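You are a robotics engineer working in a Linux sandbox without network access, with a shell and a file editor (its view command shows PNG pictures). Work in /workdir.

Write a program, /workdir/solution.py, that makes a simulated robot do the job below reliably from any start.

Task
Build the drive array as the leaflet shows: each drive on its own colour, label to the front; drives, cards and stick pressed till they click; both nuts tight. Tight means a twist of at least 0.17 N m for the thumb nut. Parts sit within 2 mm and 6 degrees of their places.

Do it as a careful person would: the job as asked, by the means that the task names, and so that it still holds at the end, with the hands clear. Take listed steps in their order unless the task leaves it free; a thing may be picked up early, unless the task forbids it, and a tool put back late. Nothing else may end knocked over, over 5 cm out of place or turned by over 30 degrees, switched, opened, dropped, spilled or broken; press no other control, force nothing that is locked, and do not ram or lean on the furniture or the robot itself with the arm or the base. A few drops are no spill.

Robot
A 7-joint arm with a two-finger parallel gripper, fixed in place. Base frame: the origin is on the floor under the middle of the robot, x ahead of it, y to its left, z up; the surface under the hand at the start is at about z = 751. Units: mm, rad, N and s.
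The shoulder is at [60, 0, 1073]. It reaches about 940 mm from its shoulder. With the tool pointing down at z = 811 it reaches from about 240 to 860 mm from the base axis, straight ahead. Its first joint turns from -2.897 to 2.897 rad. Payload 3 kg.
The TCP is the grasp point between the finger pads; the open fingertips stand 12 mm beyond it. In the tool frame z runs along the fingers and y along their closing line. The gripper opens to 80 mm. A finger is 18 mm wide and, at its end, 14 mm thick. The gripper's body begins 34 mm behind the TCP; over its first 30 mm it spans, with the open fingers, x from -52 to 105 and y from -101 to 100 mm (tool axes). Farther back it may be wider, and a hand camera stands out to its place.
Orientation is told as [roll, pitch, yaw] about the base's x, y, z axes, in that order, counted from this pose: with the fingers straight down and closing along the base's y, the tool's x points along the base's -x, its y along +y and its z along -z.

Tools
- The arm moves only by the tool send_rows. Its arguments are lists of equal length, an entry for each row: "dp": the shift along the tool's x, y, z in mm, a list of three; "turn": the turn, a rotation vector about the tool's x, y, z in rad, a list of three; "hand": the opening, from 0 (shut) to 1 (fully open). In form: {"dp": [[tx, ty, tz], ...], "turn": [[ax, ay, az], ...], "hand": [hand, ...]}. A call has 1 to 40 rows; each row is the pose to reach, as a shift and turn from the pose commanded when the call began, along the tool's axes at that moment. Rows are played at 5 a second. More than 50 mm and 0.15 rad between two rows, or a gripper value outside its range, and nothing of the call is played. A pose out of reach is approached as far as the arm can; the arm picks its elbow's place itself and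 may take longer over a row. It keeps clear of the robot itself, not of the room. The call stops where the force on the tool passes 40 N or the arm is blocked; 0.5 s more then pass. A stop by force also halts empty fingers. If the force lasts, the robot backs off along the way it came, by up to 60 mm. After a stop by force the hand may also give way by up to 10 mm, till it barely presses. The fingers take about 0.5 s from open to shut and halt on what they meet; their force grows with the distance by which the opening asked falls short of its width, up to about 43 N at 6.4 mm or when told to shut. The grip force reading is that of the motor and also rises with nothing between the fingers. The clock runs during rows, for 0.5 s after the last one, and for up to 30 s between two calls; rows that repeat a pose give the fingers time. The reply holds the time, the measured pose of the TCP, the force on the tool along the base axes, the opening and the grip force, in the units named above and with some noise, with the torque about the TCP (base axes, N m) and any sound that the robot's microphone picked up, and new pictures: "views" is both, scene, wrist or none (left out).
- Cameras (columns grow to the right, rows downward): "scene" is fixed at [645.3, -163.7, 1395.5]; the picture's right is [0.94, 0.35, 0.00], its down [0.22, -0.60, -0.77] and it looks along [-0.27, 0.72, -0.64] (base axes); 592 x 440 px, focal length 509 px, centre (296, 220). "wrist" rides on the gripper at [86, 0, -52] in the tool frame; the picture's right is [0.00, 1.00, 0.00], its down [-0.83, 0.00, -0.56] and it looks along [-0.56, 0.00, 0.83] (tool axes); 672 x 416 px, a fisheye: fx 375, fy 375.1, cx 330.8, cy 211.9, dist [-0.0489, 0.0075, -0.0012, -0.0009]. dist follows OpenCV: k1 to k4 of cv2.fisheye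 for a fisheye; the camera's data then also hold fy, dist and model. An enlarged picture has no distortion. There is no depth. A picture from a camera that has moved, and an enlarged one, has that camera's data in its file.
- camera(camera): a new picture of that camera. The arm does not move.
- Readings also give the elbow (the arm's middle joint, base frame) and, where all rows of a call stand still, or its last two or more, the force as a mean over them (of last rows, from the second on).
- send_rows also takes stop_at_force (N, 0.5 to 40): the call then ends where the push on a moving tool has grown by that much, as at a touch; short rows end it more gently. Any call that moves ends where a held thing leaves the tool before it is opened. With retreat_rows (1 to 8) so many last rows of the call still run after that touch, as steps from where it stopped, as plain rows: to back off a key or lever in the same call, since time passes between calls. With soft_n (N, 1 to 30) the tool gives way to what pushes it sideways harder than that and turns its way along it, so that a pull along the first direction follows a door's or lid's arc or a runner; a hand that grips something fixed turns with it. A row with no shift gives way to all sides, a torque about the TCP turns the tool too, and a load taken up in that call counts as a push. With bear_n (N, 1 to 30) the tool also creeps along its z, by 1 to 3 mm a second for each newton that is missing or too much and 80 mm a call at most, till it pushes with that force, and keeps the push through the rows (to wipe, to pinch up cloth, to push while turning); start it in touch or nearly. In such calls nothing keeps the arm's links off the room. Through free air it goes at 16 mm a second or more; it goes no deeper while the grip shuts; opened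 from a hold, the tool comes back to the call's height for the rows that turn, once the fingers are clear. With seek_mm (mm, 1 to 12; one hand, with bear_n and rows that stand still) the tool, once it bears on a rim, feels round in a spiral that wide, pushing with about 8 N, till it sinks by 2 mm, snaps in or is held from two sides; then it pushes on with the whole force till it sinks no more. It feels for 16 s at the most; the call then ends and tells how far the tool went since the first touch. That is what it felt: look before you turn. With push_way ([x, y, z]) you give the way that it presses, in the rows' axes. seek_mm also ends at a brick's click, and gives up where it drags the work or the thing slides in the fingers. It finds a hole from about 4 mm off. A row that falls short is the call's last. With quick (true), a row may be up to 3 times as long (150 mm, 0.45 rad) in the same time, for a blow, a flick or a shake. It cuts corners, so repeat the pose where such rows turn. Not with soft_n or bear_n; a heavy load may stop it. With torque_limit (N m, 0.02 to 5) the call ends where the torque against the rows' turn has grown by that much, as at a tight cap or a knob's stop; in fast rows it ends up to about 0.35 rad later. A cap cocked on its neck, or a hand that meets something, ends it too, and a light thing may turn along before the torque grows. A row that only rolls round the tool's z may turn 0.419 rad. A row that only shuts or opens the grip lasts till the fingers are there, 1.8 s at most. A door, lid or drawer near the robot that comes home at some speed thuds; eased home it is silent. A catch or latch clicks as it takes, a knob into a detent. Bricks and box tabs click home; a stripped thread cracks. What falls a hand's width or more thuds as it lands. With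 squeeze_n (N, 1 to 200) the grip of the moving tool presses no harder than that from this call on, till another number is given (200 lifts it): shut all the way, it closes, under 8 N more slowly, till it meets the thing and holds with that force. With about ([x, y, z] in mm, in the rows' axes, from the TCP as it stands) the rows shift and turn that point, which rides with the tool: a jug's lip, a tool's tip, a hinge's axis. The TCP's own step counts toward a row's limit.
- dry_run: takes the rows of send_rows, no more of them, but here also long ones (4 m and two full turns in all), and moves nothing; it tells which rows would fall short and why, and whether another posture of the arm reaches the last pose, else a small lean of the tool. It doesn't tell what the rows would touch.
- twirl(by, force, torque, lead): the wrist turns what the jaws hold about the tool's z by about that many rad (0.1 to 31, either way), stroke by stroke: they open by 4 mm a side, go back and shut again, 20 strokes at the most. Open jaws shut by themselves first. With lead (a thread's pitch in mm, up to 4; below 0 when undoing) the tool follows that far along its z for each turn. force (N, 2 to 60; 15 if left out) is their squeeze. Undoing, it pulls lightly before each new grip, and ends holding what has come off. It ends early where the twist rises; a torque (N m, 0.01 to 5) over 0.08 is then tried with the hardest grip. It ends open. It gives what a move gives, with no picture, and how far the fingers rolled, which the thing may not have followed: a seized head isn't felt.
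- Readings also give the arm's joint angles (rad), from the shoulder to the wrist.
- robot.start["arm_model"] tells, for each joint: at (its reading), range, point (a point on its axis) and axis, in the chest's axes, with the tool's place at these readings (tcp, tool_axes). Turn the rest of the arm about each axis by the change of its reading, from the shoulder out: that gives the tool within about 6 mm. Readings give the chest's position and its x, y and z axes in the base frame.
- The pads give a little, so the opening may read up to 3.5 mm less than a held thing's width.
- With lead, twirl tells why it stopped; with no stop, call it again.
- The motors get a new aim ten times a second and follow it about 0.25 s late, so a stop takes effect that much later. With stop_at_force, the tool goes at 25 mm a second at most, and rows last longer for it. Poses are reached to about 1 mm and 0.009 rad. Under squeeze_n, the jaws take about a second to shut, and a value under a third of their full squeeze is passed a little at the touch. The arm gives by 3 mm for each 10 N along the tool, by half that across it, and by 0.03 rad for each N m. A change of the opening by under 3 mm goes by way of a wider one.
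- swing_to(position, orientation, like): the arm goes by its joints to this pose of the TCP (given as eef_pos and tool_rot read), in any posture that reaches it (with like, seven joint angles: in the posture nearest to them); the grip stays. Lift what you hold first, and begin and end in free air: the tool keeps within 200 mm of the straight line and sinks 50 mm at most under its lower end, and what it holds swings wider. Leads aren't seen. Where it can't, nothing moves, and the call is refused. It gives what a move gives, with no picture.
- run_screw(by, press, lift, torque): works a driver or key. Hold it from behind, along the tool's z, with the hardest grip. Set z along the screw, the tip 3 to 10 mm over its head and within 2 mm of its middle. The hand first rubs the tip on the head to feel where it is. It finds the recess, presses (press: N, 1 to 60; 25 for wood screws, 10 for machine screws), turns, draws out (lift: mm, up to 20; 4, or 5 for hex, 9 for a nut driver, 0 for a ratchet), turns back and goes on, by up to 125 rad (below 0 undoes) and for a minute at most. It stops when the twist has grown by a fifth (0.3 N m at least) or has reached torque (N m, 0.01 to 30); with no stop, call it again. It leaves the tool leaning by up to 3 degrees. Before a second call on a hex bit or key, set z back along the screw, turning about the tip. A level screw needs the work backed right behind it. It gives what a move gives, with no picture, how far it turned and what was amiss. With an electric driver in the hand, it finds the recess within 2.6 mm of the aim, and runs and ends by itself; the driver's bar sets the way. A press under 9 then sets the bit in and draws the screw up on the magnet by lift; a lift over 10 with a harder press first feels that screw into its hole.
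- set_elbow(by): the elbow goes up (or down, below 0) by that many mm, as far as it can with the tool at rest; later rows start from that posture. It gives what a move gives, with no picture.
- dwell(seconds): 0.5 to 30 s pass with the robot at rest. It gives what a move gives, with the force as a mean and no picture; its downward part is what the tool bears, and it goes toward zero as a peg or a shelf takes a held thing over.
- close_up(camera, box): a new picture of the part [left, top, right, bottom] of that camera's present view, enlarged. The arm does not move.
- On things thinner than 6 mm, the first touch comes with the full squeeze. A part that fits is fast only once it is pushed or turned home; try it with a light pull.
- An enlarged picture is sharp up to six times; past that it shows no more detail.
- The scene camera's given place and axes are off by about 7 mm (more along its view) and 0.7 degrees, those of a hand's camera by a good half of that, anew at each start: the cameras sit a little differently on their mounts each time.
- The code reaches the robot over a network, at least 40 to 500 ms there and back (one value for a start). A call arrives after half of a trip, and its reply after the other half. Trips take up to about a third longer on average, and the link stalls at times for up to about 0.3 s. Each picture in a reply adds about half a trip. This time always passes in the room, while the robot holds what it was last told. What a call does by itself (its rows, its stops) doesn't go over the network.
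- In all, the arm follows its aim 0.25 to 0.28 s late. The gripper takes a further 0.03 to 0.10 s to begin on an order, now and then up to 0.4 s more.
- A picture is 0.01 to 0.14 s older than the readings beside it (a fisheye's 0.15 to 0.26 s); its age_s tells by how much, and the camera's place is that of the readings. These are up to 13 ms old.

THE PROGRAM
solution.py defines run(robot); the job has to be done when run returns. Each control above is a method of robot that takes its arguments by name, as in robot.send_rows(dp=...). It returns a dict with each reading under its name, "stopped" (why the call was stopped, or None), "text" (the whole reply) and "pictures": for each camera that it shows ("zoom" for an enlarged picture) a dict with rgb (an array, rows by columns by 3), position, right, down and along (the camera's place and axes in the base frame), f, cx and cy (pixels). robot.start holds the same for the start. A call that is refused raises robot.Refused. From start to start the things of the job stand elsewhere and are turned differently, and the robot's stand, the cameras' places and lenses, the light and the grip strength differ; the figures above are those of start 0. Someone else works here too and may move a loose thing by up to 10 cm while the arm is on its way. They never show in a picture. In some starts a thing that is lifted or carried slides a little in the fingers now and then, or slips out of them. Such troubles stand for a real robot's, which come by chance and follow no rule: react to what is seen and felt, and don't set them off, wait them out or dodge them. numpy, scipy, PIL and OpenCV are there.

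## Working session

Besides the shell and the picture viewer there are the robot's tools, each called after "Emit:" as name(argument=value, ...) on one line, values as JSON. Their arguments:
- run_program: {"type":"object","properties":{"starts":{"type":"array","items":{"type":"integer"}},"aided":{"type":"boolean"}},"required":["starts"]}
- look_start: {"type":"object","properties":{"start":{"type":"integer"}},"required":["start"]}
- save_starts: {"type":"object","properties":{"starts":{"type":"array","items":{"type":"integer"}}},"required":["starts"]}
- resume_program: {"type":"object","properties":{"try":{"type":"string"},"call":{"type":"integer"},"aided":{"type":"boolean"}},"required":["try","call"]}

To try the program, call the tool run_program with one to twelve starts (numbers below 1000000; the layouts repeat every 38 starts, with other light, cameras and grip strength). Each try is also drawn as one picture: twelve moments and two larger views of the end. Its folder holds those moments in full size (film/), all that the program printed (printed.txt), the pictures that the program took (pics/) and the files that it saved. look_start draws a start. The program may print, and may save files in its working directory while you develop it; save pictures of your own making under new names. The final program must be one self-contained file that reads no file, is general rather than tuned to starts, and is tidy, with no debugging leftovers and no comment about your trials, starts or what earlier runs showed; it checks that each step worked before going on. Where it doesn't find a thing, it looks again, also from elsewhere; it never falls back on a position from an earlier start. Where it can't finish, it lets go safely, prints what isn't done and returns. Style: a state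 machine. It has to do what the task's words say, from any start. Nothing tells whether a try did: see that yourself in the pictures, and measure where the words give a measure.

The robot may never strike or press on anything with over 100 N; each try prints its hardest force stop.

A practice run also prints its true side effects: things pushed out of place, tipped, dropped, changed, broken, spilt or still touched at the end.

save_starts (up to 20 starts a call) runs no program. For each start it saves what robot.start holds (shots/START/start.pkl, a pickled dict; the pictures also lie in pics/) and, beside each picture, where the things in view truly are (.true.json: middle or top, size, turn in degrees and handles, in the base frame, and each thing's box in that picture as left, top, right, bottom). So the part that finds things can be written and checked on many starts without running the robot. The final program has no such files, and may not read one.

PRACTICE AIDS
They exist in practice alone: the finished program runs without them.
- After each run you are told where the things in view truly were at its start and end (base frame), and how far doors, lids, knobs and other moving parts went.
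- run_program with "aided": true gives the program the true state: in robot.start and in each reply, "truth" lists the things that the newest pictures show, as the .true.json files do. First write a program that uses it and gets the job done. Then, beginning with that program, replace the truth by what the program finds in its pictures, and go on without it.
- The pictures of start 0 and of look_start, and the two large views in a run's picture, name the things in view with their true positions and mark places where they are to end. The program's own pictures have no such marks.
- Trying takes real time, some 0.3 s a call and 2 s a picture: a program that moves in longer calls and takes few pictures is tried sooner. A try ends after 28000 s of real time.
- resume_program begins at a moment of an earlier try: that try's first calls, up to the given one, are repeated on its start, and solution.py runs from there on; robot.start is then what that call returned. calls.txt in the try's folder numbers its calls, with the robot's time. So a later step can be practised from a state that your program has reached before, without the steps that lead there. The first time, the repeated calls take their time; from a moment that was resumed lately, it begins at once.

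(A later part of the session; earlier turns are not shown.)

```bash
cd /workdir && cat src/55_parts.py
```

```text
# ----------------------------------------------------------------------------- parts and grips

# A way to grip: across the part's x (axis 0) or y (axis 1), whose faces are `width` apart, `length`
# long and reach from `low` up to `top`; they lie `middle` off the part's origin.
Jaws = namedtuple('Jaws', 'axis width length low top cost middle', defaults=(0.0, 0.0))

# turns, flips: how many turns about z (0: any) and about x leave it the same; sides: on which it may
# come to lie; lifted: how high its holder keeps it; entry: how far it slides into its seat; early: how
# far above the seat it may be let go; click: whether it is pressed home; weight: in N.
Kind = namedtuple('Kind', 'turns flips sides lifted entry early click weight jaws')
KINDS = {
    'battery': Kind(2, 1, 'yxz', 0, 8, 4, False, 0.5, [Jaws(0, 17.8, 28, 2, 41.5), Jaws(1, 33.5, 12, 2, 41.5, 0.1)]),
    'memory': Kind(2, 1, 'x', 6, 5, 0, True, 0.1, [Jaws(0, 4, 64, 8, 29), Jaws(1, 68, 1.4, 8, 30, 0.5)]),
    'card': Kind(1, 1, 'xX', 6, 8, 4, True, 0.5, [Jaws(0, 1.6, 91.7, 10, 64)]),
    'filter': Kind(2, 4, 'x', 6, 10, 6, False, 0.2, [Jaws(0, 6, 59.7, 10, 60), Jaws(1, 59.7, 6, 10, 60, 0.1)]),
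    'stick': Kind(2, 1, 'yx', 6, 11, 4, True, 0.1, [Jaws(1, 8, 13, 14, 47), Jaws(0, 18, 3, 14, 47, 0.2)]),
    'fan': Kind(2, 4, 'x', 0, 10, 6, False, 0.8, [Jaws(1, 59.7, 24.8, 2, 60), Jaws(0, 24.8, 59.7, 2, 60, 0.2)]),
    'comb': Kind(1, 1, 'yYxXz', 0, 134, 28, False, 1.05, [Jaws(0, 20, 96, 2, 60, middle=2.3)]),
    'sleeve': Kind(0, 2, 'y', 0, 74, 16, False, 0.3, [Jaws(0, 15, 1, 2, 57)]),
    'drive': Kind(1, 1, 'yY', 6, 54, 10, True, 1.1, [Jaws(0, 69.8, 9.2, 60, 110), Jaws(1, 9.6, 69.8, 60, 110, 0.2)]),
    'plate': Kind(2, 1, '', 0, 17, 0, False, 1.4, [Jaws(0, 14, 58, 4, 19.5)]),
    'nut': Kind(0, 1, 'yz', 0, 13, 0, False, 0.4, [Jaws(0, 24, 1, 10, 20)]),
}
ON_POSTS, SWAYING = ('comb', 'sleeve', 'plate', 'nut'), ('memory', 'drive')

# The quarter turns that bring the side along an axis (a capital: against it) down.
SIDES = {'x': (0, 1, 0), 'X': (0, -1, 0), 'y': (-1, 0, 0), 'Y': (1, 0, 0), 'z': (2, 0, 0)}

PAD, TIP = np.array([0.0, 0.0, 3.0]), np.array([0.0, 0.0, 12.0])
TIPS = rounded(18.4, 0, 12)
PAD_POINTS = np.array([(x, 0, z) for x in range(-8, 9, 2) for z in range(-5, 12, 2)])
LEANS = np.radians([0, 7, -7, 14, -14, 21, -21, 28, -28, 36, -36, 45, -45, 55, -55, 65, -65])

# hold: the tool's pose in the part's frame
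Grip = namedtuple('Grip', 'hold width cost')


@functools.lru_cache(None)
def hand_skin(opening):
    """Points on the fingers and on the near side of the gripper's body."""
    finger = FINGER_SKIN[::3] + [0, opening / 2, 0]
    return np.vstack([BODY_SKIN[BODY_SKIN[:, 2] > -70], finger, finger * [1, -1, 1]])


def hold_at(pad, across, approach):
    R = np.c_[np.cross(across, approach), across, approach]
    return frame(pad - R @ PAD, R)


def hand_fits(model, hold, width):
    """Whether the hand, holding the part like that, touches it with nothing but its pads."""
    pads = apply(hold, PAD_POINTS + [[(0, width / 2, 0)], [(0, -width / 2, 0)]])
    return (min(solid.gap(pads).min() for solid in model.solids) > -0.7
            and min(solid.gap(apply(hold, hand_skin(width + 6))).min() for solid in model.solids) > 1)


@functools.lru_cache(None)
def grips_of(kind):
    """All firm grips on an upright part; the cost grows with lean, leverage and a small or shallow hold."""
    grips = []
    for jaws in KINDS[kind].jaws:
        across = np.eye(3)[jaws.axis]
        along = np.cross(UP, across)
        reach = jaws.length / 2 - 4
        offsets = spaced(0, reach, 11) if reach > 2 else {'drive': [0, 3, 6.5], 'sleeve': [0, 3, 6.5, 8.5]}.get(kind, [0])
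        depths = [d for d in (24, 16, 8, 4.5, 1) if jaws.top - d > jaws.low]
        sides = (1, -1) if KINDS[kind].turns == 1 else (1,)
        for side, offset, lean, depth in itertools.product(sides, np.unique([offsets, np.negative(offsets)]),
                                                           LEANS, depths):
            hold = hold_at(across * jaws.middle + along * offset + UP * (jaws.top - depth),
                           side * across, rot(across * lean) @ -UP)
            pad = apply(hold, PAD_POINTS)
            on = (np.abs(pad @ along) < jaws.length / 2 + 0.6) & (pad[:, 2] > jaws.low) & (pad[:, 2] < jaws.top)
            share = on.mean() * 18 / min(max(jaws.length, 2), 18)
            if share > 0.3 and hand_fits(MODELS[kind], hold, jaws.width):
                leverage = abs(offset) / (12 if reach <= 2 else 40)
                slight = 2 * max(0.9 - share, 0) ** 2 + ((22 - depth) ** 2 - (22 - depths[0]) ** 2) / 250
                grips.append(Grip(hold, jaws.width, jaws.cost + 0.8 * abs(lean) + lean ** 2 + leverage + slight))
    return grips


@functools.lru_cache(None)
def grips_all_round(kind):
    """Grips on a fallen part; some take it with just the corner of the pads that comes down to the table."""
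    model, weight, grips = MODELS[kind], KINDS[kind].weight, []
    fine = PAD + np.array([(x, 0, z) for x, z in itertools.product(np.arange(-8.75, 9, 0.5), repeat=2)])
    ways = list(itertools.product(model.solids, range(3 if KINDS[kind].turns else 1), np.radians(np.arange(0, 360, 7.5))))
    if not KINDS[kind].turns:
        ways.append((disc(13, 0, model.height), 2, np.pi / 2))
    for solid, axis, angle in (way for way in ways if way[0].half[way[1]] < 36):
        width, inplane = 2 * solid.half[axis], [(axis + 1) % 3, (axis + 2) % 3]
        rounding = np.array([solid.corner, solid.corner, solid.bevel]) * (0.3 if axis == 2 else 1)
        face, corner = np.clip(solid.half - rounding, 1.5, solid.half), 9.2 * (abs(np.sin(angle)) + abs(np.cos(angle))) + 0.4
        across, approach = np.eye(3)[axis], np.zeros(3)
        approach[inplane] = np.cos(angle), np.sin(angle)
        places = [{*solid.middle[k] + spaced(-1, 1, 10 / face[k]) * max(face[k] - 5, 0),
                   *model.corners[:, k].max() - corner - np.arange(0, 5 if kind == 'nut' and k == 2 else 1, 1.5),
                   model.corners[:, k].min() + corner,
                   *(s.middle[k] + side * (s.half[k] + corner + 1) for s in model.solids if s is not solid for side in (1, -1))}
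                  for k in inplane]
        for place in itertools.product(*places):
            pad = solid.middle.copy()
            pad[inplane] = place
            holds = [hold_at(pad, side * across, approach) for side in (1, -1)]
            area = (np.abs(apply(holds[0], fine) - solid.middle) <= face + 0.1 * across).all(1).sum() / 4
            if area > 3 + 10 * (weight > 0.15):
                cost = 8 / np.sqrt(area) + weight * np.linalg.norm(pad - model.middle) / 60
                grips += [Grip(hold, width, cost) for hold in holds if hand_fits(model, hold, width)]
    return grips


@functools.lru_cache(None)
def presses_of(kind):
    """All ways to set the shut fingers' tips on the top of a kind of part."""
    model, presses = MODELS[kind], []
    top = max(model.solids, key=lambda solid: solid.middle[2] + solid.half[2])
    long = np.eye(3)[top.half[:2].argmax()]
    for yaw, lean, shift, offset in itertools.product(np.arange(24) * np.pi / 12, np.radians([0, 10, -10, 20, -20]),
                                                      (0, 5, -5), (0, 0.3, -0.3, 0.6, -0.6)):
        R = rot(UP * yaw) @ rot([0, lean, 0]) @ TOOL_DOWN
        touch = TIP + [9 * np.sign(-R[2, 0]) if lean else shift, 0, 0]
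        hold = frame(top.middle + (UP + offset * long) * top.half - R @ touch, R)
        seam = abs(R[:, 0] @ long) if top.half.min() < 3 else 0
        gap = min(solid.gap(apply(hold, hand_skin(0))).min() for solid in model.solids)
        if not (lean and shift) and seam < 0.9 and gap > -0.5:
            presses.append(Grip(hold, 0.0, 2 * abs(lean) + abs(shift) / 25 + 1.5 * abs(offset) + seam / 3))
    return presses


def turned_over(model, turn):
    """That turn about the middle of the box that holds the model."""
    middle = (model.corners.min(0) + model.corners.max(0)) / 2
    return frame(middle, rot(turn)) @ frame(-middle)


def resting(model, R):
    """The model's pose as it touches the table over the origin, turned like that."""
    corners = model.corners @ R.T
    return frame(-np.r_[(corners.min(0) + corners.max(0))[:2] / 2, corners[:, 2].min()], R)


def lying(model, side):
    return resting(model, rot(np.pi / 2 * np.array(SIDES[side])))


class Thing:
    """A part, with its step in the leaflet and the seats (in the chassis' frame) that it may take.

    rests: its poses on a bare table; strayed: whether it has been lost from sight, and so may have fallen;
    last: where it was seen before that; misses: the spots where it has been sought in vain since;
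    parked, hemmed: how often it has been set down for another grip, and how often the hand had no room for it.
    """

    def __init__(self, step, name, kind, colours, seats):
        self.step, self.name, self.kind, self.colours, self.seats = step, name, kind, colours, seats
        self.model, self.colour = MODELS[kind], next(filter(None, colours))
        self.turns, self.flips, sides, self.lifted, self.entry, self.early, self.click, self.weight, _ = KINDS[kind]
        self.rests = [np.eye(4)] * (kind not in ('card', 'memory')) + [lying(self.model, side) for side in sides]
        self.pose = self.seat = self.holder = self.last = None
        self.done, self.strayed, self.facing, self.misses = False, False, 0.0, []
        self.parked = self.hemmed = 0

    def lose(self):
        self.last, self.pose, self.strayed = self.last if self.pose is None else self.pose, None, True

    def alike(self, pose):
        """The poses, but for turns about its z, in which it is the same; the most upright one first."""
        turns = np.arange(self.flips) * 2 * np.pi / self.flips
        return sorted((pose @ turned_over(self.model, (a, 0, 0)) for a in turns), key=lambda T: -T[2, 2])

    def same_as(self, pose):
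        """All poses in which it is the same; if it stands, only the upright ones."""
        return np.vstack([T @ self.twins for T in ([pose] if upright(pose) else self.alike(pose))])

    def bedded(self, pose, table):
        """The pose made exact, if it is nearly one in which the part lies on a side on the table."""
        for rest in self.rests if not upright(pose) else ():
            spin = np.arctan2(*pose[2, 1::-1]) - np.arctan2(*rest[2, 1::-1])
            for T in self.same_as(pose) if self.turns else [pose @ flat(yaw=spin * (abs(rest[2, 2]) < 0.5))]:
                up, middle = T[:3, :3] @ rest[2, :3], apply(T, self.model.middle)
                level = frame(middle, rot(np.cross(up, UP))) @ shifted(T, -middle)
                sunk = table + rest[2, 3] - level[2, 3]
                if up[2] > 0.997 and abs(sunk) < 2:
                    return raised(level, sunk)
        return pose

    def likely_rests(self):
        """Upright as it has stood; once it has strayed, also on its sides."""
        stood = [flat(z=self.lifted * (not self.parked))]
        return stood + [T for T in self.rests if self.strayed and not np.allclose(T, stood[0])]

    def regrips(self, pose):
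        """How often the hand has to turn it, from that pose, till it stands."""
        level = any(abs(pose[2, jaws.axis]) < 0.5 for jaws in KINDS[self.kind].jaws)
        return 0 if upright(pose) else 1 if pose[2, 2] > -0.5 and (level or not self.turns) else 2

    @property
    def twins(self):
        """The turns about its z after which it is the same."""
        count = self.turns or 24
        return np.array([flat(yaw=2 * np.pi * k / count) for k in range(count)])

    def holder_at(self, pose):
        """(model, pose) of the plate and the slot that it stands in."""
        x, y = 2 * self.model.solids[0].half[:2]
        solids = [Solid(x + 50, y + 40, -self.lifted, 0), Solid(x + 6, y + 6, 0, 10)]
        return Model(solids), flat(*pose[:3, 3], yaw_of(pose))


def leaflet_parts():
    """The parts in the leaflet's order."""
    def posts(z):
        return [flat(-POST_X, 0, z), flat(POST_X, 0, z, np.pi)]

    def drives(step, *colours):
        return [Thing(step, f'{c} drive', 'drive', [None, c], [flat(0, BAYS[c], 20)]) for c in colours]

    def pair(step, name, kind, colour, z):
        return [Thing(step, f'{n} {name}', kind, [colour], posts(BOARD + z)) for n in ('first', 'second')]

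    return [Thing(2, 'memory card', 'memory', ['teal'], [flat(-108, 24, BOARD)]),
            Thing(2, 'purple battery', 'battery', ['purple'], [flat(-107.3, -37.6, BOARD)]),
            Thing(3, 'red controller card', 'card', ['crimson'], [flat(-72, 0, BOARD)]),
            Thing(4, 'dust filter', 'filter', ['white'], [flat(110.4, 14.5, BOARD)]),
            Thing(4, 'orange stick', 'stick', ['orange'], [flat(95, -48, BOARD)]),
            Thing(5, 'fan', 'fan', ['black'], [flat(79.5, 14.5, BOARD)]),
            *pair(6, 'comb', 'comb', 'white', 0), *pair(7, 'sleeve', 'sleeve', 'steel', 60),
            *drives(8, 'green', 'blue'), *drives(9, 'yellow', 'red'),
            Thing(10, 'top plate', 'plate', ['steel', 'black'], [flat(0, 0, BOARD + 117)]),
            *pair(11, 'thumb nut', 'nut', 'brass', 121)]


# start, end: the part's poses when the fingers have shut and when they open; openings: of the fingers
# there; seated: whether the end is at its seat; turn: by which they turn it on the spot as they shut
Plan = namedtuple('Plan', 'cost grip start end openings seated turn', defaults=(0.0,))

# For each grip: the least cost of taking or leaving the part, and the pose, the opening and the turn for it.
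Choice = namedtuple('Choice', 'cost pose opening turn')


def spun(pose, point, angle):
    """The pose turned about the plumb line through the point."""
    return flat(*point, angle) @ flat(*-point) @ pose


class Planner:
    """Chooses a grip that the hand has room for where a part is and where it goes."""
    TAKE, LEAVE, TURN = {14: 0, 9: 0.15, 5.5: 0.5}, {8: 0, 5.5: 0.15, 3.5: 0.5}, {60: 0, 45: 0, 30: 0}

    def __init__(self, room, obstacles, part, grips=None):
        self.room, self.obstacles, self.part = room, obstacles, part
        self.relief = Relief(room.mat, obstacles)
        self.grips = grips or (grips_of if upright(part.pose) else grips_all_round)(part.kind)
        self.holds = np.array([grip.hold for grip in self.grips])
        self.widths = np.array([grip.width for grip in self.grips])
        self.costs = np.array([grip.cost for grip in self.grips])

    def reach_costs(self, tools, rise):
        """The cost of tool poses, and of the ways straight up from them, to the arm and at the walls."""
        lifted = np.stack([tools] * 3)
        lifted[..., 2, 3] += np.array([0, rise / 2, rise])[:, None]
        posture, gap = self.room.margin(lifted, hand_corners(self.widths.max() + 10))
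        q = posture.joints
        cost = (3 * np.maximum(1.1 - q[..., 2], 0) + np.maximum(np.abs(q[..., 3]) - 0.6, 0)
                + 2 * np.maximum(0.45 - q[..., 4], 0) + 3 * np.maximum(0.1 - posture.slack, 0)
                + np.maximum(1 - gap / 25, 0) + np.maximum(1 - gap / 5, 0))
        return np.where((posture.slack > 0) & (gap > 0), cost, np.inf).max(0), posture.balls[0]

    def feasible(self, pose):
        """Which grips on the part at that pose point downward, close about level and keep above the table."""
        rows, floor = pose[2] @ self.holds, min(self.room.table, apply(pose, self.part.model.corners)[:, 2].min())
        body, tips = ((rows[:, :3] @ points.T).min(1) + rows[:, 3] - floor for points in (BODY_CORNERS, TIPS))
        return (rows[:, 2] < -0.2) & (np.abs(rows[:, 1]) < (0.2 if upright(pose) else 0.5)) & (body > 1.6) & (tips > 0.3)

    def choose(self, poses, spares, usable=True, surcharge=0.0, best=None, turn=0.0):
        """The Choice among poses of the part, for the grips that are usable; spares: {mm of opening: cost}."""
        count = len(self.grips)
        best = best or Choice(np.full(count, np.inf), np.stack([np.eye(4)] * count), np.zeros(count), np.zeros(count))
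        for pose in poses:
            k = np.flatnonzero(usable & (best.cost > surcharge + 0.05) & self.feasible(pose))
            if not len(k):
                continue
            cost, balls = self.reach_costs(pose @ self.holds[k], self.room.table + self.room.ABOVE_ALL - pose[2, 3])
            cost += 3 * np.abs(self.holds[k, :3, 1] @ pose[2, :3])
            k, cost, balls = (v[cost + surcharge < best.cost[k]] for v in (k, cost + surcharge, balls))
            tools = pose @ self.holds[k]
            gap = self.relief.body_gap(tools, balls)
            k, tools, cost = (v[gap > 2.5] for v in (k, tools, cost + np.maximum(1 - gap / 10, 0)))
            for spare, extra in spares.items():
                opening = np.minimum(self.widths[k] + spare, 80)
                gap = self.relief.finger_gap(tools, opening)
                total = np.where(gap > 0.9, cost + extra + 1.5 * np.maximum(1 - gap / 4, 0), np.inf)
                better = total < best.cost[k]
                for field, value in zip(best, (total[better], pose, opening[better], turn)):
                    field[k[better]] = value
        return best

    def take(self, pose, usable=True):
        return self.choose(self.part.same_as(pose), self.TAKE, usable)

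    def take_aslant(self, pose, take):
        """Betters the Choice by grips that turn the part on the spot as the fingers shut."""
        part, model = self.part, self.part.model
        beside, surface = Planner(self.room, self.obstacles + [(model, pose)], part), skin(model.solids, 6)
        length = pose[:3, (np.ptp(model.corners, axis=0) * np.hypot(*pose[:2, :3])).argmax()]
        for way, offset in itertools.product((1, -1), (0, 22, -22) if model.radius > 40 else (0,)):
            pivot = apply(pose, model.middle) + offset * length
            for angle in np.radians(np.arange(10, 61 - abs(offset) / 2.2, 10)):
                turned = spun(pose, pivot, way * angle)
                if self.relief.gaps(shifted(turned, 3 * UP + self.room.off_wall(model, turned)), surface).min() < 1.5:
                    break
                for T in part.same_as(turned):
                    off = np.linalg.norm((apply(T, self.holds[:, :3] @ np.r_[PAD, 1]) - pivot)[:, :2], axis=1)
                    near = (off < 12.5) & self.feasible(T)
                    for spare in (1, 25, 45):
                        near[near] = self.relief.finger_gap(T @ self.holds[near], np.minimum(self.widths[near] + spare, 80)) > 0.9
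                    for usable, extra in ((near & (off < 7), 0), (near, 3 * (model.radius < 40))):
                        beside.choose([T], self.TURN, usable, 2 + angle + abs(offset) / 30 + extra, take, way * angle)

    def leave(self, seats, usable=True):
        """The Choice for leaving the part at one of the seats, or in its guide a little above it."""
        part, best = self.part, None
        for early in np.unique(np.minimum(np.arange(0, 30, 4), part.early)):
            surcharge = 0.3 * bool(early) + early / 18
            best = self.choose([raised(seat, early) for seat in seats], self.LEAVE, usable, surcharge, best)
        return best

    def join(self, take, leave, seated):
        total = self.costs + take.cost + leave.cost
        k = total.argmin()
        return Plan(total[k], self.grips[k], take.pose[k].copy(), leave.pose[k], (take.opening[k], leave.opening[k]),
                    seated, take.turn[k])

    def cheapest(self, costs, count=40):
        total = self.costs + costs
        return total <= min(np.sort(total)[:count][-1], 99)

    def free_spots(self):
        """Poses on the mat, in easy reach, with the most room round them."""
        points = apply(self.room.mat, lattice(range(-320, 241, 20), range(-120, 141, 20), 0))
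        around = np.vstack([circle(d, 1) for d in (1, 60, 120, 170)])
        room = np.minimum(self.relief.gaps(np.eye(4), points[:, None] + around), 30)
        awkward = np.abs(np.linalg.norm((points - self.room.chain.shoulder)[:, :2], axis=1) - 500)
        score = room.mean(1) - np.maximum(awkward - 60, 0) / 15 - 100 * (room[:, :32].min(1) < 28)
        spots = []
        while len(spots) < 3 and score.max() > -50:
            spots.append(flat(*points[score.argmax()]))
            score[np.linalg.norm(points - spots[-1][:3, 3], axis=1) < 90] = -100
        return spots

    def stands(self, rest, period=2 * np.pi):
        """The ways to set the part on a free spot in that rest."""
        yaws = np.arange(0, period - 0.01, np.pi / 6)
        return [spot @ flat(yaw=yaw) @ rest for spot in self.free_spots() for yaw in yaws]

    def to_rest(self, take):
        """The Plan to a free spot: upright if the grips allow, else such that the next grip can turn it further.

        If need be the part is let go a little aslant, and falls the rest of the way.
        """
        part, best = self.part, self.join(take, take._replace(cost=np.inf), False)
        for slant, rest in itertools.product((0, 0.2, -0.2), part.rests):
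            toll, left = 4 * part.regrips(rest) + 10 * abs(slant), resting(part.model, rot([slant, 0, 0]) @ rest[:3, :3])
            further = np.any([self.feasible(raised(T, self.room.table + 1)) for T in part.rests + part.seats
                              if part.regrips(T) < part.regrips(rest)], axis=0)
            usable = self.cheapest(np.where(self.feasible(raised(left, self.room.table)), take.cost, np.inf), 200)
            for pose in self.stands(left) if usable.any() and best.cost > toll else ():
                plan = self.join(take, self.choose([pose], self.TAKE, usable), False)
                cost = plan.cost + toll
                if cost < best.cost and not upright(rest):
                    cost += min((self.costs + self.take(pose @ inverse(left) @ rest, further).cost).min(), 50)
                if cost < best.cost:
                    best = plan._replace(cost=cost)
        return best

    def to_ledge(self, take, leave):
        """The Plan to lean the memory card, which cannot stand, on the chassis' edge for another grip."""
        part, plans = self.part, []
        usable = self.cheapest(take.cost, 400)
        for quarter, along in itertools.product(range(4), np.linspace(-1, 1, 5)):
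            edge, span = (125, 32) if quarter % 2 == 0 else (66, 90)
            pose = self.obstacles[0][1] @ flat(yaw=quarter * np.pi / 2) @ frame((edge + 15.6, along * span, 0.5), rot([0, -0.72, 0]))
            plan = self.join(take, self.choose(pose @ part.twins, self.LEAVE, usable), False)
            if np.isfinite(plan.cost) and self.relief.gaps(pose, part.model.corners[:8] * [1, 1.2, 0] + UP).min() > 3:
                plan = plan._replace(cost=plan.cost + self.join(self.take(pose, np.isfinite(leave.cost)), leave, True).cost)
                plans.append(plan)
        return plans

    def plan(self, pose, seats):
        """The cheapest Plan: to a seat, or to a free spot from where another grip takes it there."""
        part, take = self.part, self.take(pose)
        leave = self.leave(seats, (upright(pose) or part.kind == 'memory') | np.isfinite(take.cost))
        best = self.join(take, leave, True)
        if (self.costs + take.cost).min() > (2.5 if part.kind == 'comb' else 5) and not (part.lifted and upright(pose)):
            self.take_aslant(pose, take)
        if not upright(pose) and part.kind == 'memory':
            plans = [best._replace(cost=best.cost - 2 * part.parked), *self.to_ledge(take, leave)]
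            best = min(plans, key=lambda plan: plan.cost)
            return best if np.isfinite(best.cost) else self.to_rest(take)
        if not upright(pose):
            parked = self.to_rest(take)
            return best if best.cost + 4 < parked.cost + 2 * part.parked or parked.cost > 50 else parked
        detour = 1.5 + 2 * bool(part.holder) + 2 * part.parked
        least = (self.costs + take.cost).min() + (self.costs + leave.cost).min() + self.costs.min() + detour
        if best.cost > least and upright(part.rests[0]):
            first, second = self.cheapest(take.cost), self.cheapest(leave.cost)
            for stand in self.stands(part.rests[0], 2 * np.pi / len(part.twins)):
                poses = stand @ part.twins
                there = self.join(take, self.choose(poses, self.TAKE, first), False)
                if there.cost < best.cost:
                    cost = there.cost + self.join(self.choose(poses, self.TAKE, second), leave, True).cost + detour
                    if cost < best.cost:
                        best = there._replace(cost=cost)
        return best

    def tips_behind(self, pose, way):
        """The ways to hold the shut fingers low behind the part at that pose, to push it that way."""
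        middle = apply(pose, self.part.model.middle)
        surface = apply(pose, skin(self.part.model.solids, 4)) - middle
        near = surface[np.abs(surface @ np.cross(UP, way)) < 15]
        low, top = surface[:, 2].min() + 1.5, near[:, 2].max()
        for eighth, lean, z in itertools.product(range(8), (0, 0.3, -0.3), spaced(low, min(top - 4, low + 14), 7)):
            R = rot(UP * (np.arctan2(way[1], way[0]) + eighth * np.pi / 4)) @ rot([0, lean, 0]) @ TOOL_DOWN
            hand = hand_skin(0) @ R.T
            rise = z - hand[:, 2].min()
            ahead = (hand[hand[:, 2] + rise < top + 2] @ way).max()
            if low <= z and ahead < 30:
                tool = frame(middle + UP * rise + way * ((near @ way).min() - 3 - ahead), R)
                yield Grip(inverse(pose) @ tool, 0.0, eighth % 2 + 2 * abs(lean) + (z - low) / 10)

    def shove(self, pose):
        """The Plan to push a hemmed-in part, with the shut fingers, to where a grip has room to spare; or None."""
        part, room, surface = self.part, self.room, skin(self.part.model.solids, 4)
        sunk, plans = room.table - apply(pose, surface)[:, 2].min(), []

        def blocked(T):
            return (self.relief.gaps(raised(T, 3), surface) < 0.5).mean()

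        for way in unit(circle(1, 0)):
            pushes = list(self.tips_behind(pose, way))
            if not pushes:
                continue
            tips, takes = Planner(room, self.obstacles, part, pushes), [np.inf]
            first = tips.choose([pose], {0: 0})
            rolls = 0 if part.turns or lean_of(pose) < 0.5 else np.linalg.norm(np.cross(way, pose[:3, 2]))
            for length in range(15, 151, 15):
                end, toll = shifted(pose, length * way), length / 40 + 3 * rolls
                first = first._replace(cost=np.maximum(first.cost, tips.choose([end], {0: 0}).cost))
                if blocked(end) > blocked(pose) + 0.03 or toll + first.cost.min() >= min([p.cost for p in plans] + [99]):
                    break
                down = part.bedded(raised(end, sunk), room.table)
                free = room.on_mat(apply(down, part.model.middle), 20) and not blocked(down)
                takes.append((self.costs + self.take(down).cost).min() if free else np.inf)
                plans.append(tips.join(first, first._replace(cost=toll + max(takes[-2:])), False)._replace(end=down))
        return min((p for p in plans if np.isfinite(p.cost)), key=lambda p: p.cost, default=None)

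    def onward(self, seats):
        """The Plan for the part as it is held: to one of the seats if that can be, else to a free spot."""
        held = Choice(np.zeros(1), np.eye(4)[None], np.full(1, 80.0), np.zeros(1))
        plan = self.join(held, self.leave(seats), True)
        return plan if np.isfinite(plan.cost) else self.to_rest(held)
```

```bash
cd /workdir && cat src/40_arm.py src/50_room.py
```

```text
# ----------------------------------------------------------------------------- the arm

Posture = namedtuple('Posture', 'joints slack balls')


class Chain:
    """The arm's joints, with the elbow at its top."""
    UPPER, FORE, KNEE, WRIST, HAND = 316.0, 384.0, 82.5, 88.0, 207.0
    RADII = np.array([46, 46, 52, 46, 58, 58, 45, 62, 62])
    BOUNDS = np.array([[-2.8, 2.8], [-1.6, 1.6], [0.78, 3.0], [-1.3, 1.3], [0.12, 3.0], [-3.55, 1.98]])

    def __init__(self, start):
        self.shoulder = np.add(start['chest position'], start['arm_model']['point'][0])

    def solve(self, tools):
        """For tool poses: joints 1, 2 and 4 to 7, how far they are from their bounds, balls on the arm."""
        z, tcp = tools[..., :3, 2], tools[..., :3, 3]
        hub = tcp - self.HAND * z - self.shoulder
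        axis = unit(np.cross(UP, hub))
        a, b = np.hypot(self.UPPER, self.KNEE), np.hypot(self.FORE, self.KNEE)
        bend_a, bend_b = np.arctan2(self.KNEE, self.UPPER), np.arctan2(self.KNEE, self.FORE)
        for _ in range(10):
            wrist = hub - self.WRIST * unit(np.cross(z, axis))
            out, d = unit(wrist * [1, 1, 0]), np.linalg.norm(wrist, axis=-1)
            q2 = (np.arccos(wrist[..., 2] / d) - bend_a
                  - np.arccos(np.clip((a * a + d * d - b * b) / (2 * a * d), -1, 1)))
            q4 = np.pi + bend_a + bend_b - np.arccos(np.clip((a * a + b * b - d * d) / (2 * a * b), -1, 1))
            fore = out * np.sin(q2 + q4)[..., None] + UP * np.cos(q2 + q4)[..., None]
            axis = unit(axis + 2 * unit(np.cross(fore, z)))

        def turn(u, v, about):
            return np.arctan2((np.cross(u, v) * about).sum(-1), (u * v).sum(-1))

        joints = np.stack([np.arctan2(out[..., 1], out[..., 0]), q2, q4, turn(np.cross(UP, out), axis, fore),
                           turn(fore, z, axis), wrapped(turn(axis, tools[..., :3, 1], z) + 0.785) - 0.785], -1)
        slack = np.minimum(joints - self.BOUNDS[:, 0], self.BOUNDS[:, 1] - joints).min(-1)
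        wrist = wrist + self.shoulder
        balls = [tcp - k * z for k in (120, 160, 207, 235)]
        balls += [wrist - back * fore + side * axis for back, side in ((0, 0), (0, 75), (100, 85), (200, 30), (280, 0))]
        return Posture(joints, slack, np.stack(balls, -2))

    def tool(self, joints):
        q1, q2, q4, q5, q6, q7 = joints
        upper = rot(UP * q1) @ rot([0, q2, 0])
        fore = upper @ rot([0, q4, 0])
        hand = fore @ rot(UP * q5) @ rot([0, q6, 0])
        tcp = upper @ [self.KNEE, 0, self.UPPER] + fore @ [-self.KNEE, 0, self.FORE] + hand @ [-self.WRIST, 0, self.HAND]
        return frame(self.shoulder + tcp, hand @ rot(UP * q7))

    def sweep(self, start, goal):
        """Tool poses on the way from one set of joints to another."""
        count = int(np.abs(goal - start).max() / 0.04) + 2
        return [self.tool(q) for q in np.linspace(start, goal, count)]


def between(A, B, share):
    turn = rot(share * rotvec(A[:3, :3].T @ B[:3, :3]))
    return frame(A[:3, 3] + share * (B[:3, 3] - A[:3, 3]), A[:3, :3] @ turn)


def line(A, B, step):
    count = int(np.ceil(max(distance(A, B) / step, angle_between(A, B) / 0.1, 1e-6)))
    return [between(A, B, (k + 1) / count) for k in range(count)]


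class Trouble(Exception):
    """A step has not worked; args: why, and the state from which to try again."""


class Arm:
    """Keeps the commanded and the measured pose; a move tells whether it ran to its end."""
    SHUT = 0.3

    def __init__(self, robot):
        self.robot, self.chain = robot, Chain(robot.start)
        self.bias, self.grip = np.zeros(3), 80.0
        self.holding = self.clicked = False
        self.note(robot.start)
        self.home = self.read

    def note(self, reply, aim=None):
        """Takes in the readings; after a stop the commanded pose is the measured one."""
        self.read = frame(reply['eef_pos'], Rotation.from_euler('xyz', reply['tool_rot']).as_matrix() @ TOOL_DOWN)
        self.opening, self.joints = reply['opening'], reply['joint angles']
        self.force = np.array(reply.get('mean force', reply['contact_force']), float)
        self.clicked |= any(sound in str(reply.get('heard')) for sound in ('snap', 'click'))
        self.stopped = reply['stopped'] or next((k for k in reply if k.startswith('out of reach')), None)
        self.aim = self.read if self.stopped or aim is None else aim
        self.settled = False
        if self.holding and (self.opening < self.SHUT or 'left the tool' in str(self.stopped)):
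            self.holding = False
            raise Trouble('it has left the fingers', 'lost')
        return not self.stopped

    @property
    def pose(self):
        """The tool's pose as the hand camera's data have it."""
        return shifted(self.read, self.bias)

    def rows(self, poses, **options):
        """Plays one row for each pose."""
        for first in range(0, len(poses), 40):
            aims = poses[first:first + 40]
            steps = [inverse(self.aim) @ T for T in aims]
            reply = self.robot.send_rows(dp=[T[:3, 3].tolist() for T in steps],
                                         turn=[rotvec(T[:3, :3]).tolist() for T in steps],
                                         hand=[self.grip / 80] * len(steps), **options)
            if not self.note(reply, aims[-1]):
                return False
        return True

    def rest(self, rows=2, **options):
        self.settled = self.rows([self.aim] * rows, **options)
        return self.settled

    def swing(self, goal):
        """Goes by the joints, and so keeps the elbow at its top."""
        like = np.insert(self.chain.solve(goal).joints, 2, 0.0)
        angles = Rotation.from_matrix(goal[:3, :3] @ TOOL_DOWN).as_euler('xyz')
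        try:
            reply = self.robot.swing_to(position=goal[:3, 3].tolist(), orientation=angles.tolist(), like=like.tolist())
        except self.robot.Refused:
            joints = self.chain.solve(self.aim).joints, self.chain.solve(goal).joints
            return self.rows(self.chain.sweep(*joints)[1:-1] + [goal])
        return self.note(reply, goal)

    def feel(self, goal, force, step=5):
        """Moves slowly to the goal, till it pushes with that force; a load that it sheds does not count."""
        start, way = self.aim, unit((goal - self.aim)[:3, 3])
        if self.rows(line(start, goal, step), stop_at_force=min(force + max(self.force @ way - 2, 0), 40)):
            return True
        if 'on the row' in self.stopped:
            self.aim = shifted(start, way * (way @ (self.read - start)[:3, 3]))
        return False

    def trimmed(self, target, point):
        """The aim that brings the tool to the target, most exactly at a point in its own axes.

        The arm takes its aim in steps of 1 mm and half a degree, so the trims are such steps too.
        """
        pose, notch = self.pose, np.radians(0.5)
        turn = rot(np.round(rotvec(target[:3, :3] @ pose[:3, :3].T) / notch * 0.85) * notch)
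        miss = apply(target, point) - pose[:3, 3] - turn @ pose[:3, :3] @ point
        return frame(self.aim[:3, 3] + np.round(miss * [0.85, 0.85, 1]), turn @ self.aim[:3, :3])

    def lower(self, target, point, heights, force=5, way=UP):
        """Comes down to these heights over the target and trims on the way, since joints at rest stick."""
        return all(self.feel(self.trimmed(shifted(target, h * way), point), force, 1 if h < 0 else 5) for h in heights)

    def seek(self, force, width):
        """Feels round on a rim till what the hand holds or bears on sinks."""
        self.rows([self.aim] * 3, bear_n=force, seek_mm=width, push_way=(self.aim[:3, :3].T @ -UP).tolist())
        self.aim = self.read

        self.grip, self.holding = float(np.clip(opening, 0, 80)), False
        return self.rest(3)

    def weigh(self):
        self.rest(8)
        return -self.force[2]

    def twirl(self, by, torque):
        """Screws on what is between the fingers; tells why it stopped, if it did."""
        self.note(self.robot.twirl(by=by, force=45, torque=torque, lead=np.sign(by) * NUT_PITCH))
        self.grip = min(self.opening, 80.0)
        return self.stopped or ''


class Eyes:
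    """The two cameras; mounts: how each of them truly sits (see Picture.correct)."""

    def __init__(self, arm):
        self.arm, self.robot = arm, arm.robot
        self.first = self.robot.start['pictures']
        self.mounts = {'wrist': np.zeros(6), 'scene': np.zeros(6)}
        self.casts = {'wrist': np.zeros(3, np.float32), 'scene': np.zeros(3, np.float32)}

    def wrap(self, camera, data, tool):
        fingers = finger_solids(self.arm.opening)
        if camera == 'wrist':
            carrier, screens = tool, [(fingers + [Solid(44, 204, -100, -34)], tool)]
        else:
            shoulder, (joints, _, balls) = self.arm.chain.shoulder, self.arm.chain.solve(tool)
            elbow = shoulder + rot(UP * joints[0]) @ rot([0, joints[1], 0]) @ [Chain.KNEE, 0, Chain.UPPER]
            links = [(a, b, 60) for a, b in ((shoulder - UP * 330, shoulder), (shoulder, elbow), (elbow, balls[-1]))]
            spots = [(p, r) for a, b, r in links for p in np.linspace(a, b, 4)] + list(zip(balls, Chain.RADII))
            cubes = [Solid(1.7 * r, 1.7 * r, z - r, z + r, x, y) for (x, y, z), r in spots]
            carrier, screens = np.eye(4), [(fingers + BODY, tool), (cubes, np.eye(4))]
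        picture = Picture(data, carrier, self.mounts[camera], screens)
        picture.cast = self.casts[camera]
        return picture

    def lens(self, camera, tool):
        """The camera as it would stand with the tool there; its picture is of no use."""
        data = dict(self.first[camera])
        if camera == 'wrist':
            data.update(zip(('right', 'down', 'along'), CAMERA_AXES @ tool[:3, :3].T), position=apply(tool, CAMERA_PLACE))
        return self.wrap(camera, data, tool)

    def picture(self, camera, points=None):
        """A new picture, enlarged round the points if some are given."""
        arm = self.arm
        if not arm.settled:
            arm.rest()
        if points is None:
            data = self.robot.camera(camera=camera)['pictures'][camera]
        else:
            lens = self.lens(camera, arm.pose)
            pixels = np.clip(lens.project(points), 0, lens.size)
            shape = np.ones(2) if camera == 'wrist' else lens.size / lens.size[0]
            half = shape * np.clip((np.ptp(pixels, axis=0) / shape).max() / 2, 50, 200)
            middle = np.clip((pixels.min(0) + pixels.max(0)) / 2, half, lens.size - half)
            box = [int(v) for v in np.r_[middle - half, middle + half]]
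            data = self.robot.close_up(camera=camera, box=box)['pictures']['zoom']
        tool = arm.pose
        if camera == 'wrist':
            tool = shifted(arm.read, data['position'] - apply(arm.read, CAMERA_PLACE))
            arm.bias += 0.3 * (tool - arm.pose)[:3, 3]
        return self.wrap(camera, data, tool)

# ----------------------------------------------------------------------------- room for the hand

def skin(solids, step):
    """Points on the outer faces of some blocks."""
    faces = []
    for solid in solids:
        grid = np.array(list(itertools.product(*[spaced(-h, h, step) for h in solid.half])))
        faces.append(grid[(np.abs(grid) > solid.half - 1e-6).any(1)] + solid.middle)
    points = np.vstack(faces)
    probes = points[:, None] + 0.5 * np.vstack([np.eye(3), -np.eye(3)])
    return points[(np.min([solid.gap(probes) for solid in solids], axis=0) > 0.1).any(1)]


BODY = [Solid(39, 202, -46, -34), Solid(48, 204, -64, -46), Solid(56, 206, -80, -64), Solid(64, 208, -126, -80),
        Solid(25, 32, -81, -45, -40), Solid(31, 27, -79, -45, 91), Solid(50, 14, -98, -68, 56),
        Solid(70, 68, -152, -113, 0, -58)]
BODY_SKIN, FINGER_SKIN = skin(BODY, 6), skin(finger_solids(0, [1]), 3)
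BODY_CORNERS = np.vstack([s.vertices() for s in BODY])


def hand_corners(opening=80.0):
    return np.vstack([BODY_CORNERS, Solid(18.6, opening + 28, -6, 12).vertices()])


HAND_CORNERS = hand_corners()


class Relief:
    """For each height, how far a spot on the table is from the nearest thing that stands higher."""
    CELL, SIZE = 0.5, MAT + 200

    def __init__(self, mat, obstacles):
        self.back = inverse(mat @ flat(*-self.SIZE / 2))
        shapes = [apply(self.back @ pose, solid.vertices()) for model, pose in obstacles for solid in model.solids]
        tops = np.array([2 * np.ceil(shape[:, 2].max() / 2 - 0.1) for shape in shapes])
        self.tops = np.unique(tops)
        free = np.ones(np.int32(self.SIZE[::-1] / self.CELL), np.uint8)
        self.layers = np.full((len(self.tops) + 1, *free.shape), 255, np.uint8)
        for level in reversed(range(len(self.tops))):
            for k in np.flatnonzero(tops == self.tops[level]):
                cv2.fillConvexPoly(free, cv2.convexHull(np.int32(shapes[k][:, :2] / self.CELL * 8)), 0, shift=3)
            self.layers[level] = cv2.convertScaleAbs(cv2.distanceTransform(free, cv2.DIST_L2, 5), alpha=4 * self.CELL)

    def gaps(self, tools, points):
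        """For each tool pose, the gaps beside points that are given in its axes."""
        p = placed(np.float32(self.back @ tools), np.float32(points))
        column, row = (np.clip(np.int32(p[..., k] / self.CELL + 0.5), 0, self.layers.shape[2 - k] - 1) for k in (0, 1))
        return self.layers[np.searchsorted(self.tops, p[..., 2] - 1.5), row, column] / np.float32(4) * (p[..., 2] > 0.3)

    def finger_gap(self, tools, openings):
        sides = [tools @ frame(R=np.diag([1, side, 1])) for side in (1, -1)]
        for side in sides:
            side[..., :3, 3] += side[..., :3, 1] * np.reshape(openings, (-1, 1)) / 2
        return np.min([self.gaps(side, FINGER_SKIN).min(-1) for side in sides], axis=0)

    def body_gap(self, tools, balls):
        above = placed(self.back @ tools, BODY_CORNERS)[..., 2].min(-1)
        gap = np.minimum(self.gaps(tools, BODY_SKIN).min(-1), above + 1)
        for sink, girth in ((1.0, 0.6), (0.8, 0.85), (0.5, 1.0)):
            beside = self.gaps(np.eye(4), balls - sink * Chain.RADII[:, None] * UP) - girth * Chain.RADII
            gap = np.minimum(gap, np.where(beside < 0, 0, 60).min(-1))
        return gap


class Room:
    """The mat (x to the wall at its left end, y to the robot), and the ways above it."""
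    ABOVE_ALL = POST_TOP + 27

    def __init__(self, chain, mat):
        self.chain, self.mat = chain, mat
        self.leaflet, self.wall = mat @ flat(20, -MAT[1] / 2 - 25), MAT[0] / 2 + 22

    @property
    def table(self):
        return self.mat[2, 3]

    def on_mat(self, point, margin):
        return (np.abs(apply(inverse(self.mat), point)[:2]) < MAT / 2 - margin).all()

    def wall_gap(self, points):
        """Distance from the wall beside the mat and from the leaflet that leans behind it."""
        p = apply(inverse(self.leaflet), points)
        beyond = np.maximum(p @ LEAFLET_UP - LEAFLET[1], p[..., 0] - LEAFLET[0] / 2) - 8
        leaflet = np.maximum(p @ np.cross(LEAFLET_UP, (1, 0, 0)) - 3, beyond)
        return np.minimum(self.wall - apply(inverse(self.mat), points)[..., 0], leaflet)

    def allow_for(self, model, pose):
        """The wall cannot be nearer than a thing that leans on it."""
        reach = apply(inverse(self.mat) @ pose, model.corners)[:, 0].max()
        self.wall = np.clip(reach - 1, self.wall, MAT[0] / 2 + 25)

    def off_wall(self, model, pose):
        """The shift that takes a thing clear of the wall."""
        return -self.mat[:3, 0] * max(0.0, 4 - self.wall_gap(apply(pose, model.corners)).min())

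    def margin(self, tools, outline=HAND_CORNERS):
        """The arm's posture for tool poses, and its distance from wall and leaflet."""
        posture = self.chain.solve(tools)
        gap = np.minimum((self.wall_gap(posture.balls) - self.chain.RADII).min(-1),
                         self.wall_gap(placed(tools, outline)).min(-1))
        return posture, gap

    def too_low(self, tools, outline):
        return self.table + self.ABOVE_ALL - placed(tools, outline)[..., 2].min(-1)

    def aloft(self, tool, outline=HAND_CORNERS):
        """The pose raised till the hand and its load are above everything on the table."""
        return raised(tool, max(0.0, self.too_low(tool, outline)))

    def legs(self, start, goal, outline, depth=3):
        """Stops on the way between two poses aloft, so that no swing sinks; and all poses passed."""
        passed = self.chain.sweep(*(self.chain.solve(T).joints for T in (start, goal)))
        dips = self.too_low(np.array(passed), outline)
        if dips.max() < 8 or depth == 0:
            return [goal], passed
        stop = raised(passed[dips.argmax()], dips.max() + 10)
        first, second = self.legs(start, stop, outline, depth - 1), self.legs(stop, goal, outline, depth - 1)
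        return first[0] + second[0], first[1] + second[1]

    def route(self, start, goal, outline):
        """Stops between two poses aloft, by a detour where the wall asks for it."""
        middle = self.chain.solve(frame(self.mat[:3, 3] + UP * 330, TOOL_DOWN)).joints
        ways = [[start, goal]]
        for share in (0.4, 1.0):
            a, b = (self.aloft(self.chain.tool(np.r_[(q + share * (middle - q))[:5], q[5]]), outline)
                    for q in self.chain.solve(np.array([start, goal])).joints)
            ways += [[start, a, goal], [start, b, goal], [start, a, b, goal]]
        best, best_gap = None, -np.inf
        for way in ways:
            stops, passed = (sum(lists, []) for lists in zip(*[self.legs(a, b, outline) for a, b in zip(way, way[1:])]))
            gaps = self.margin(np.array(passed), outline)[1]
            gap = min(gaps.min() - min(gaps[0], gaps[-1], 30) + 1, 0)
            if gap > best_gap:
                best, best_gap = stops, gap
            if gap == 0:
                break
        return best

    def viewpoints(self, target, distances, spare=30):
        """Free tool poses above everything from which the hand camera looks at the target."""
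        out = unit((target - self.chain.shoulder) * [1, 1, 0])
        turns = [rot(np.cross(out, UP) * lean) @ rot(UP * yaw) @ rot([0, pitch, 0]) @ TOOL_DOWN
                 for lean in (0, 0.3) for pitch in (0, 0.3, 0.6) for yaw in np.arange(24) * np.pi / 12]
        tools = np.array([[frame(target - R @ (CAMERA_PLACE + d * CAMERA_AXES[2]), R) for d in distances] for R in turns])
        posture, gap = self.margin(tools)
        free = (posture.slack > 0.05) & (gap > spare) & (self.too_low(tools, HAND_CORNERS) < 0)
        nearest = free & (free.cumsum(1) == 1)
        return tools[nearest], posture.joints[nearest]
```

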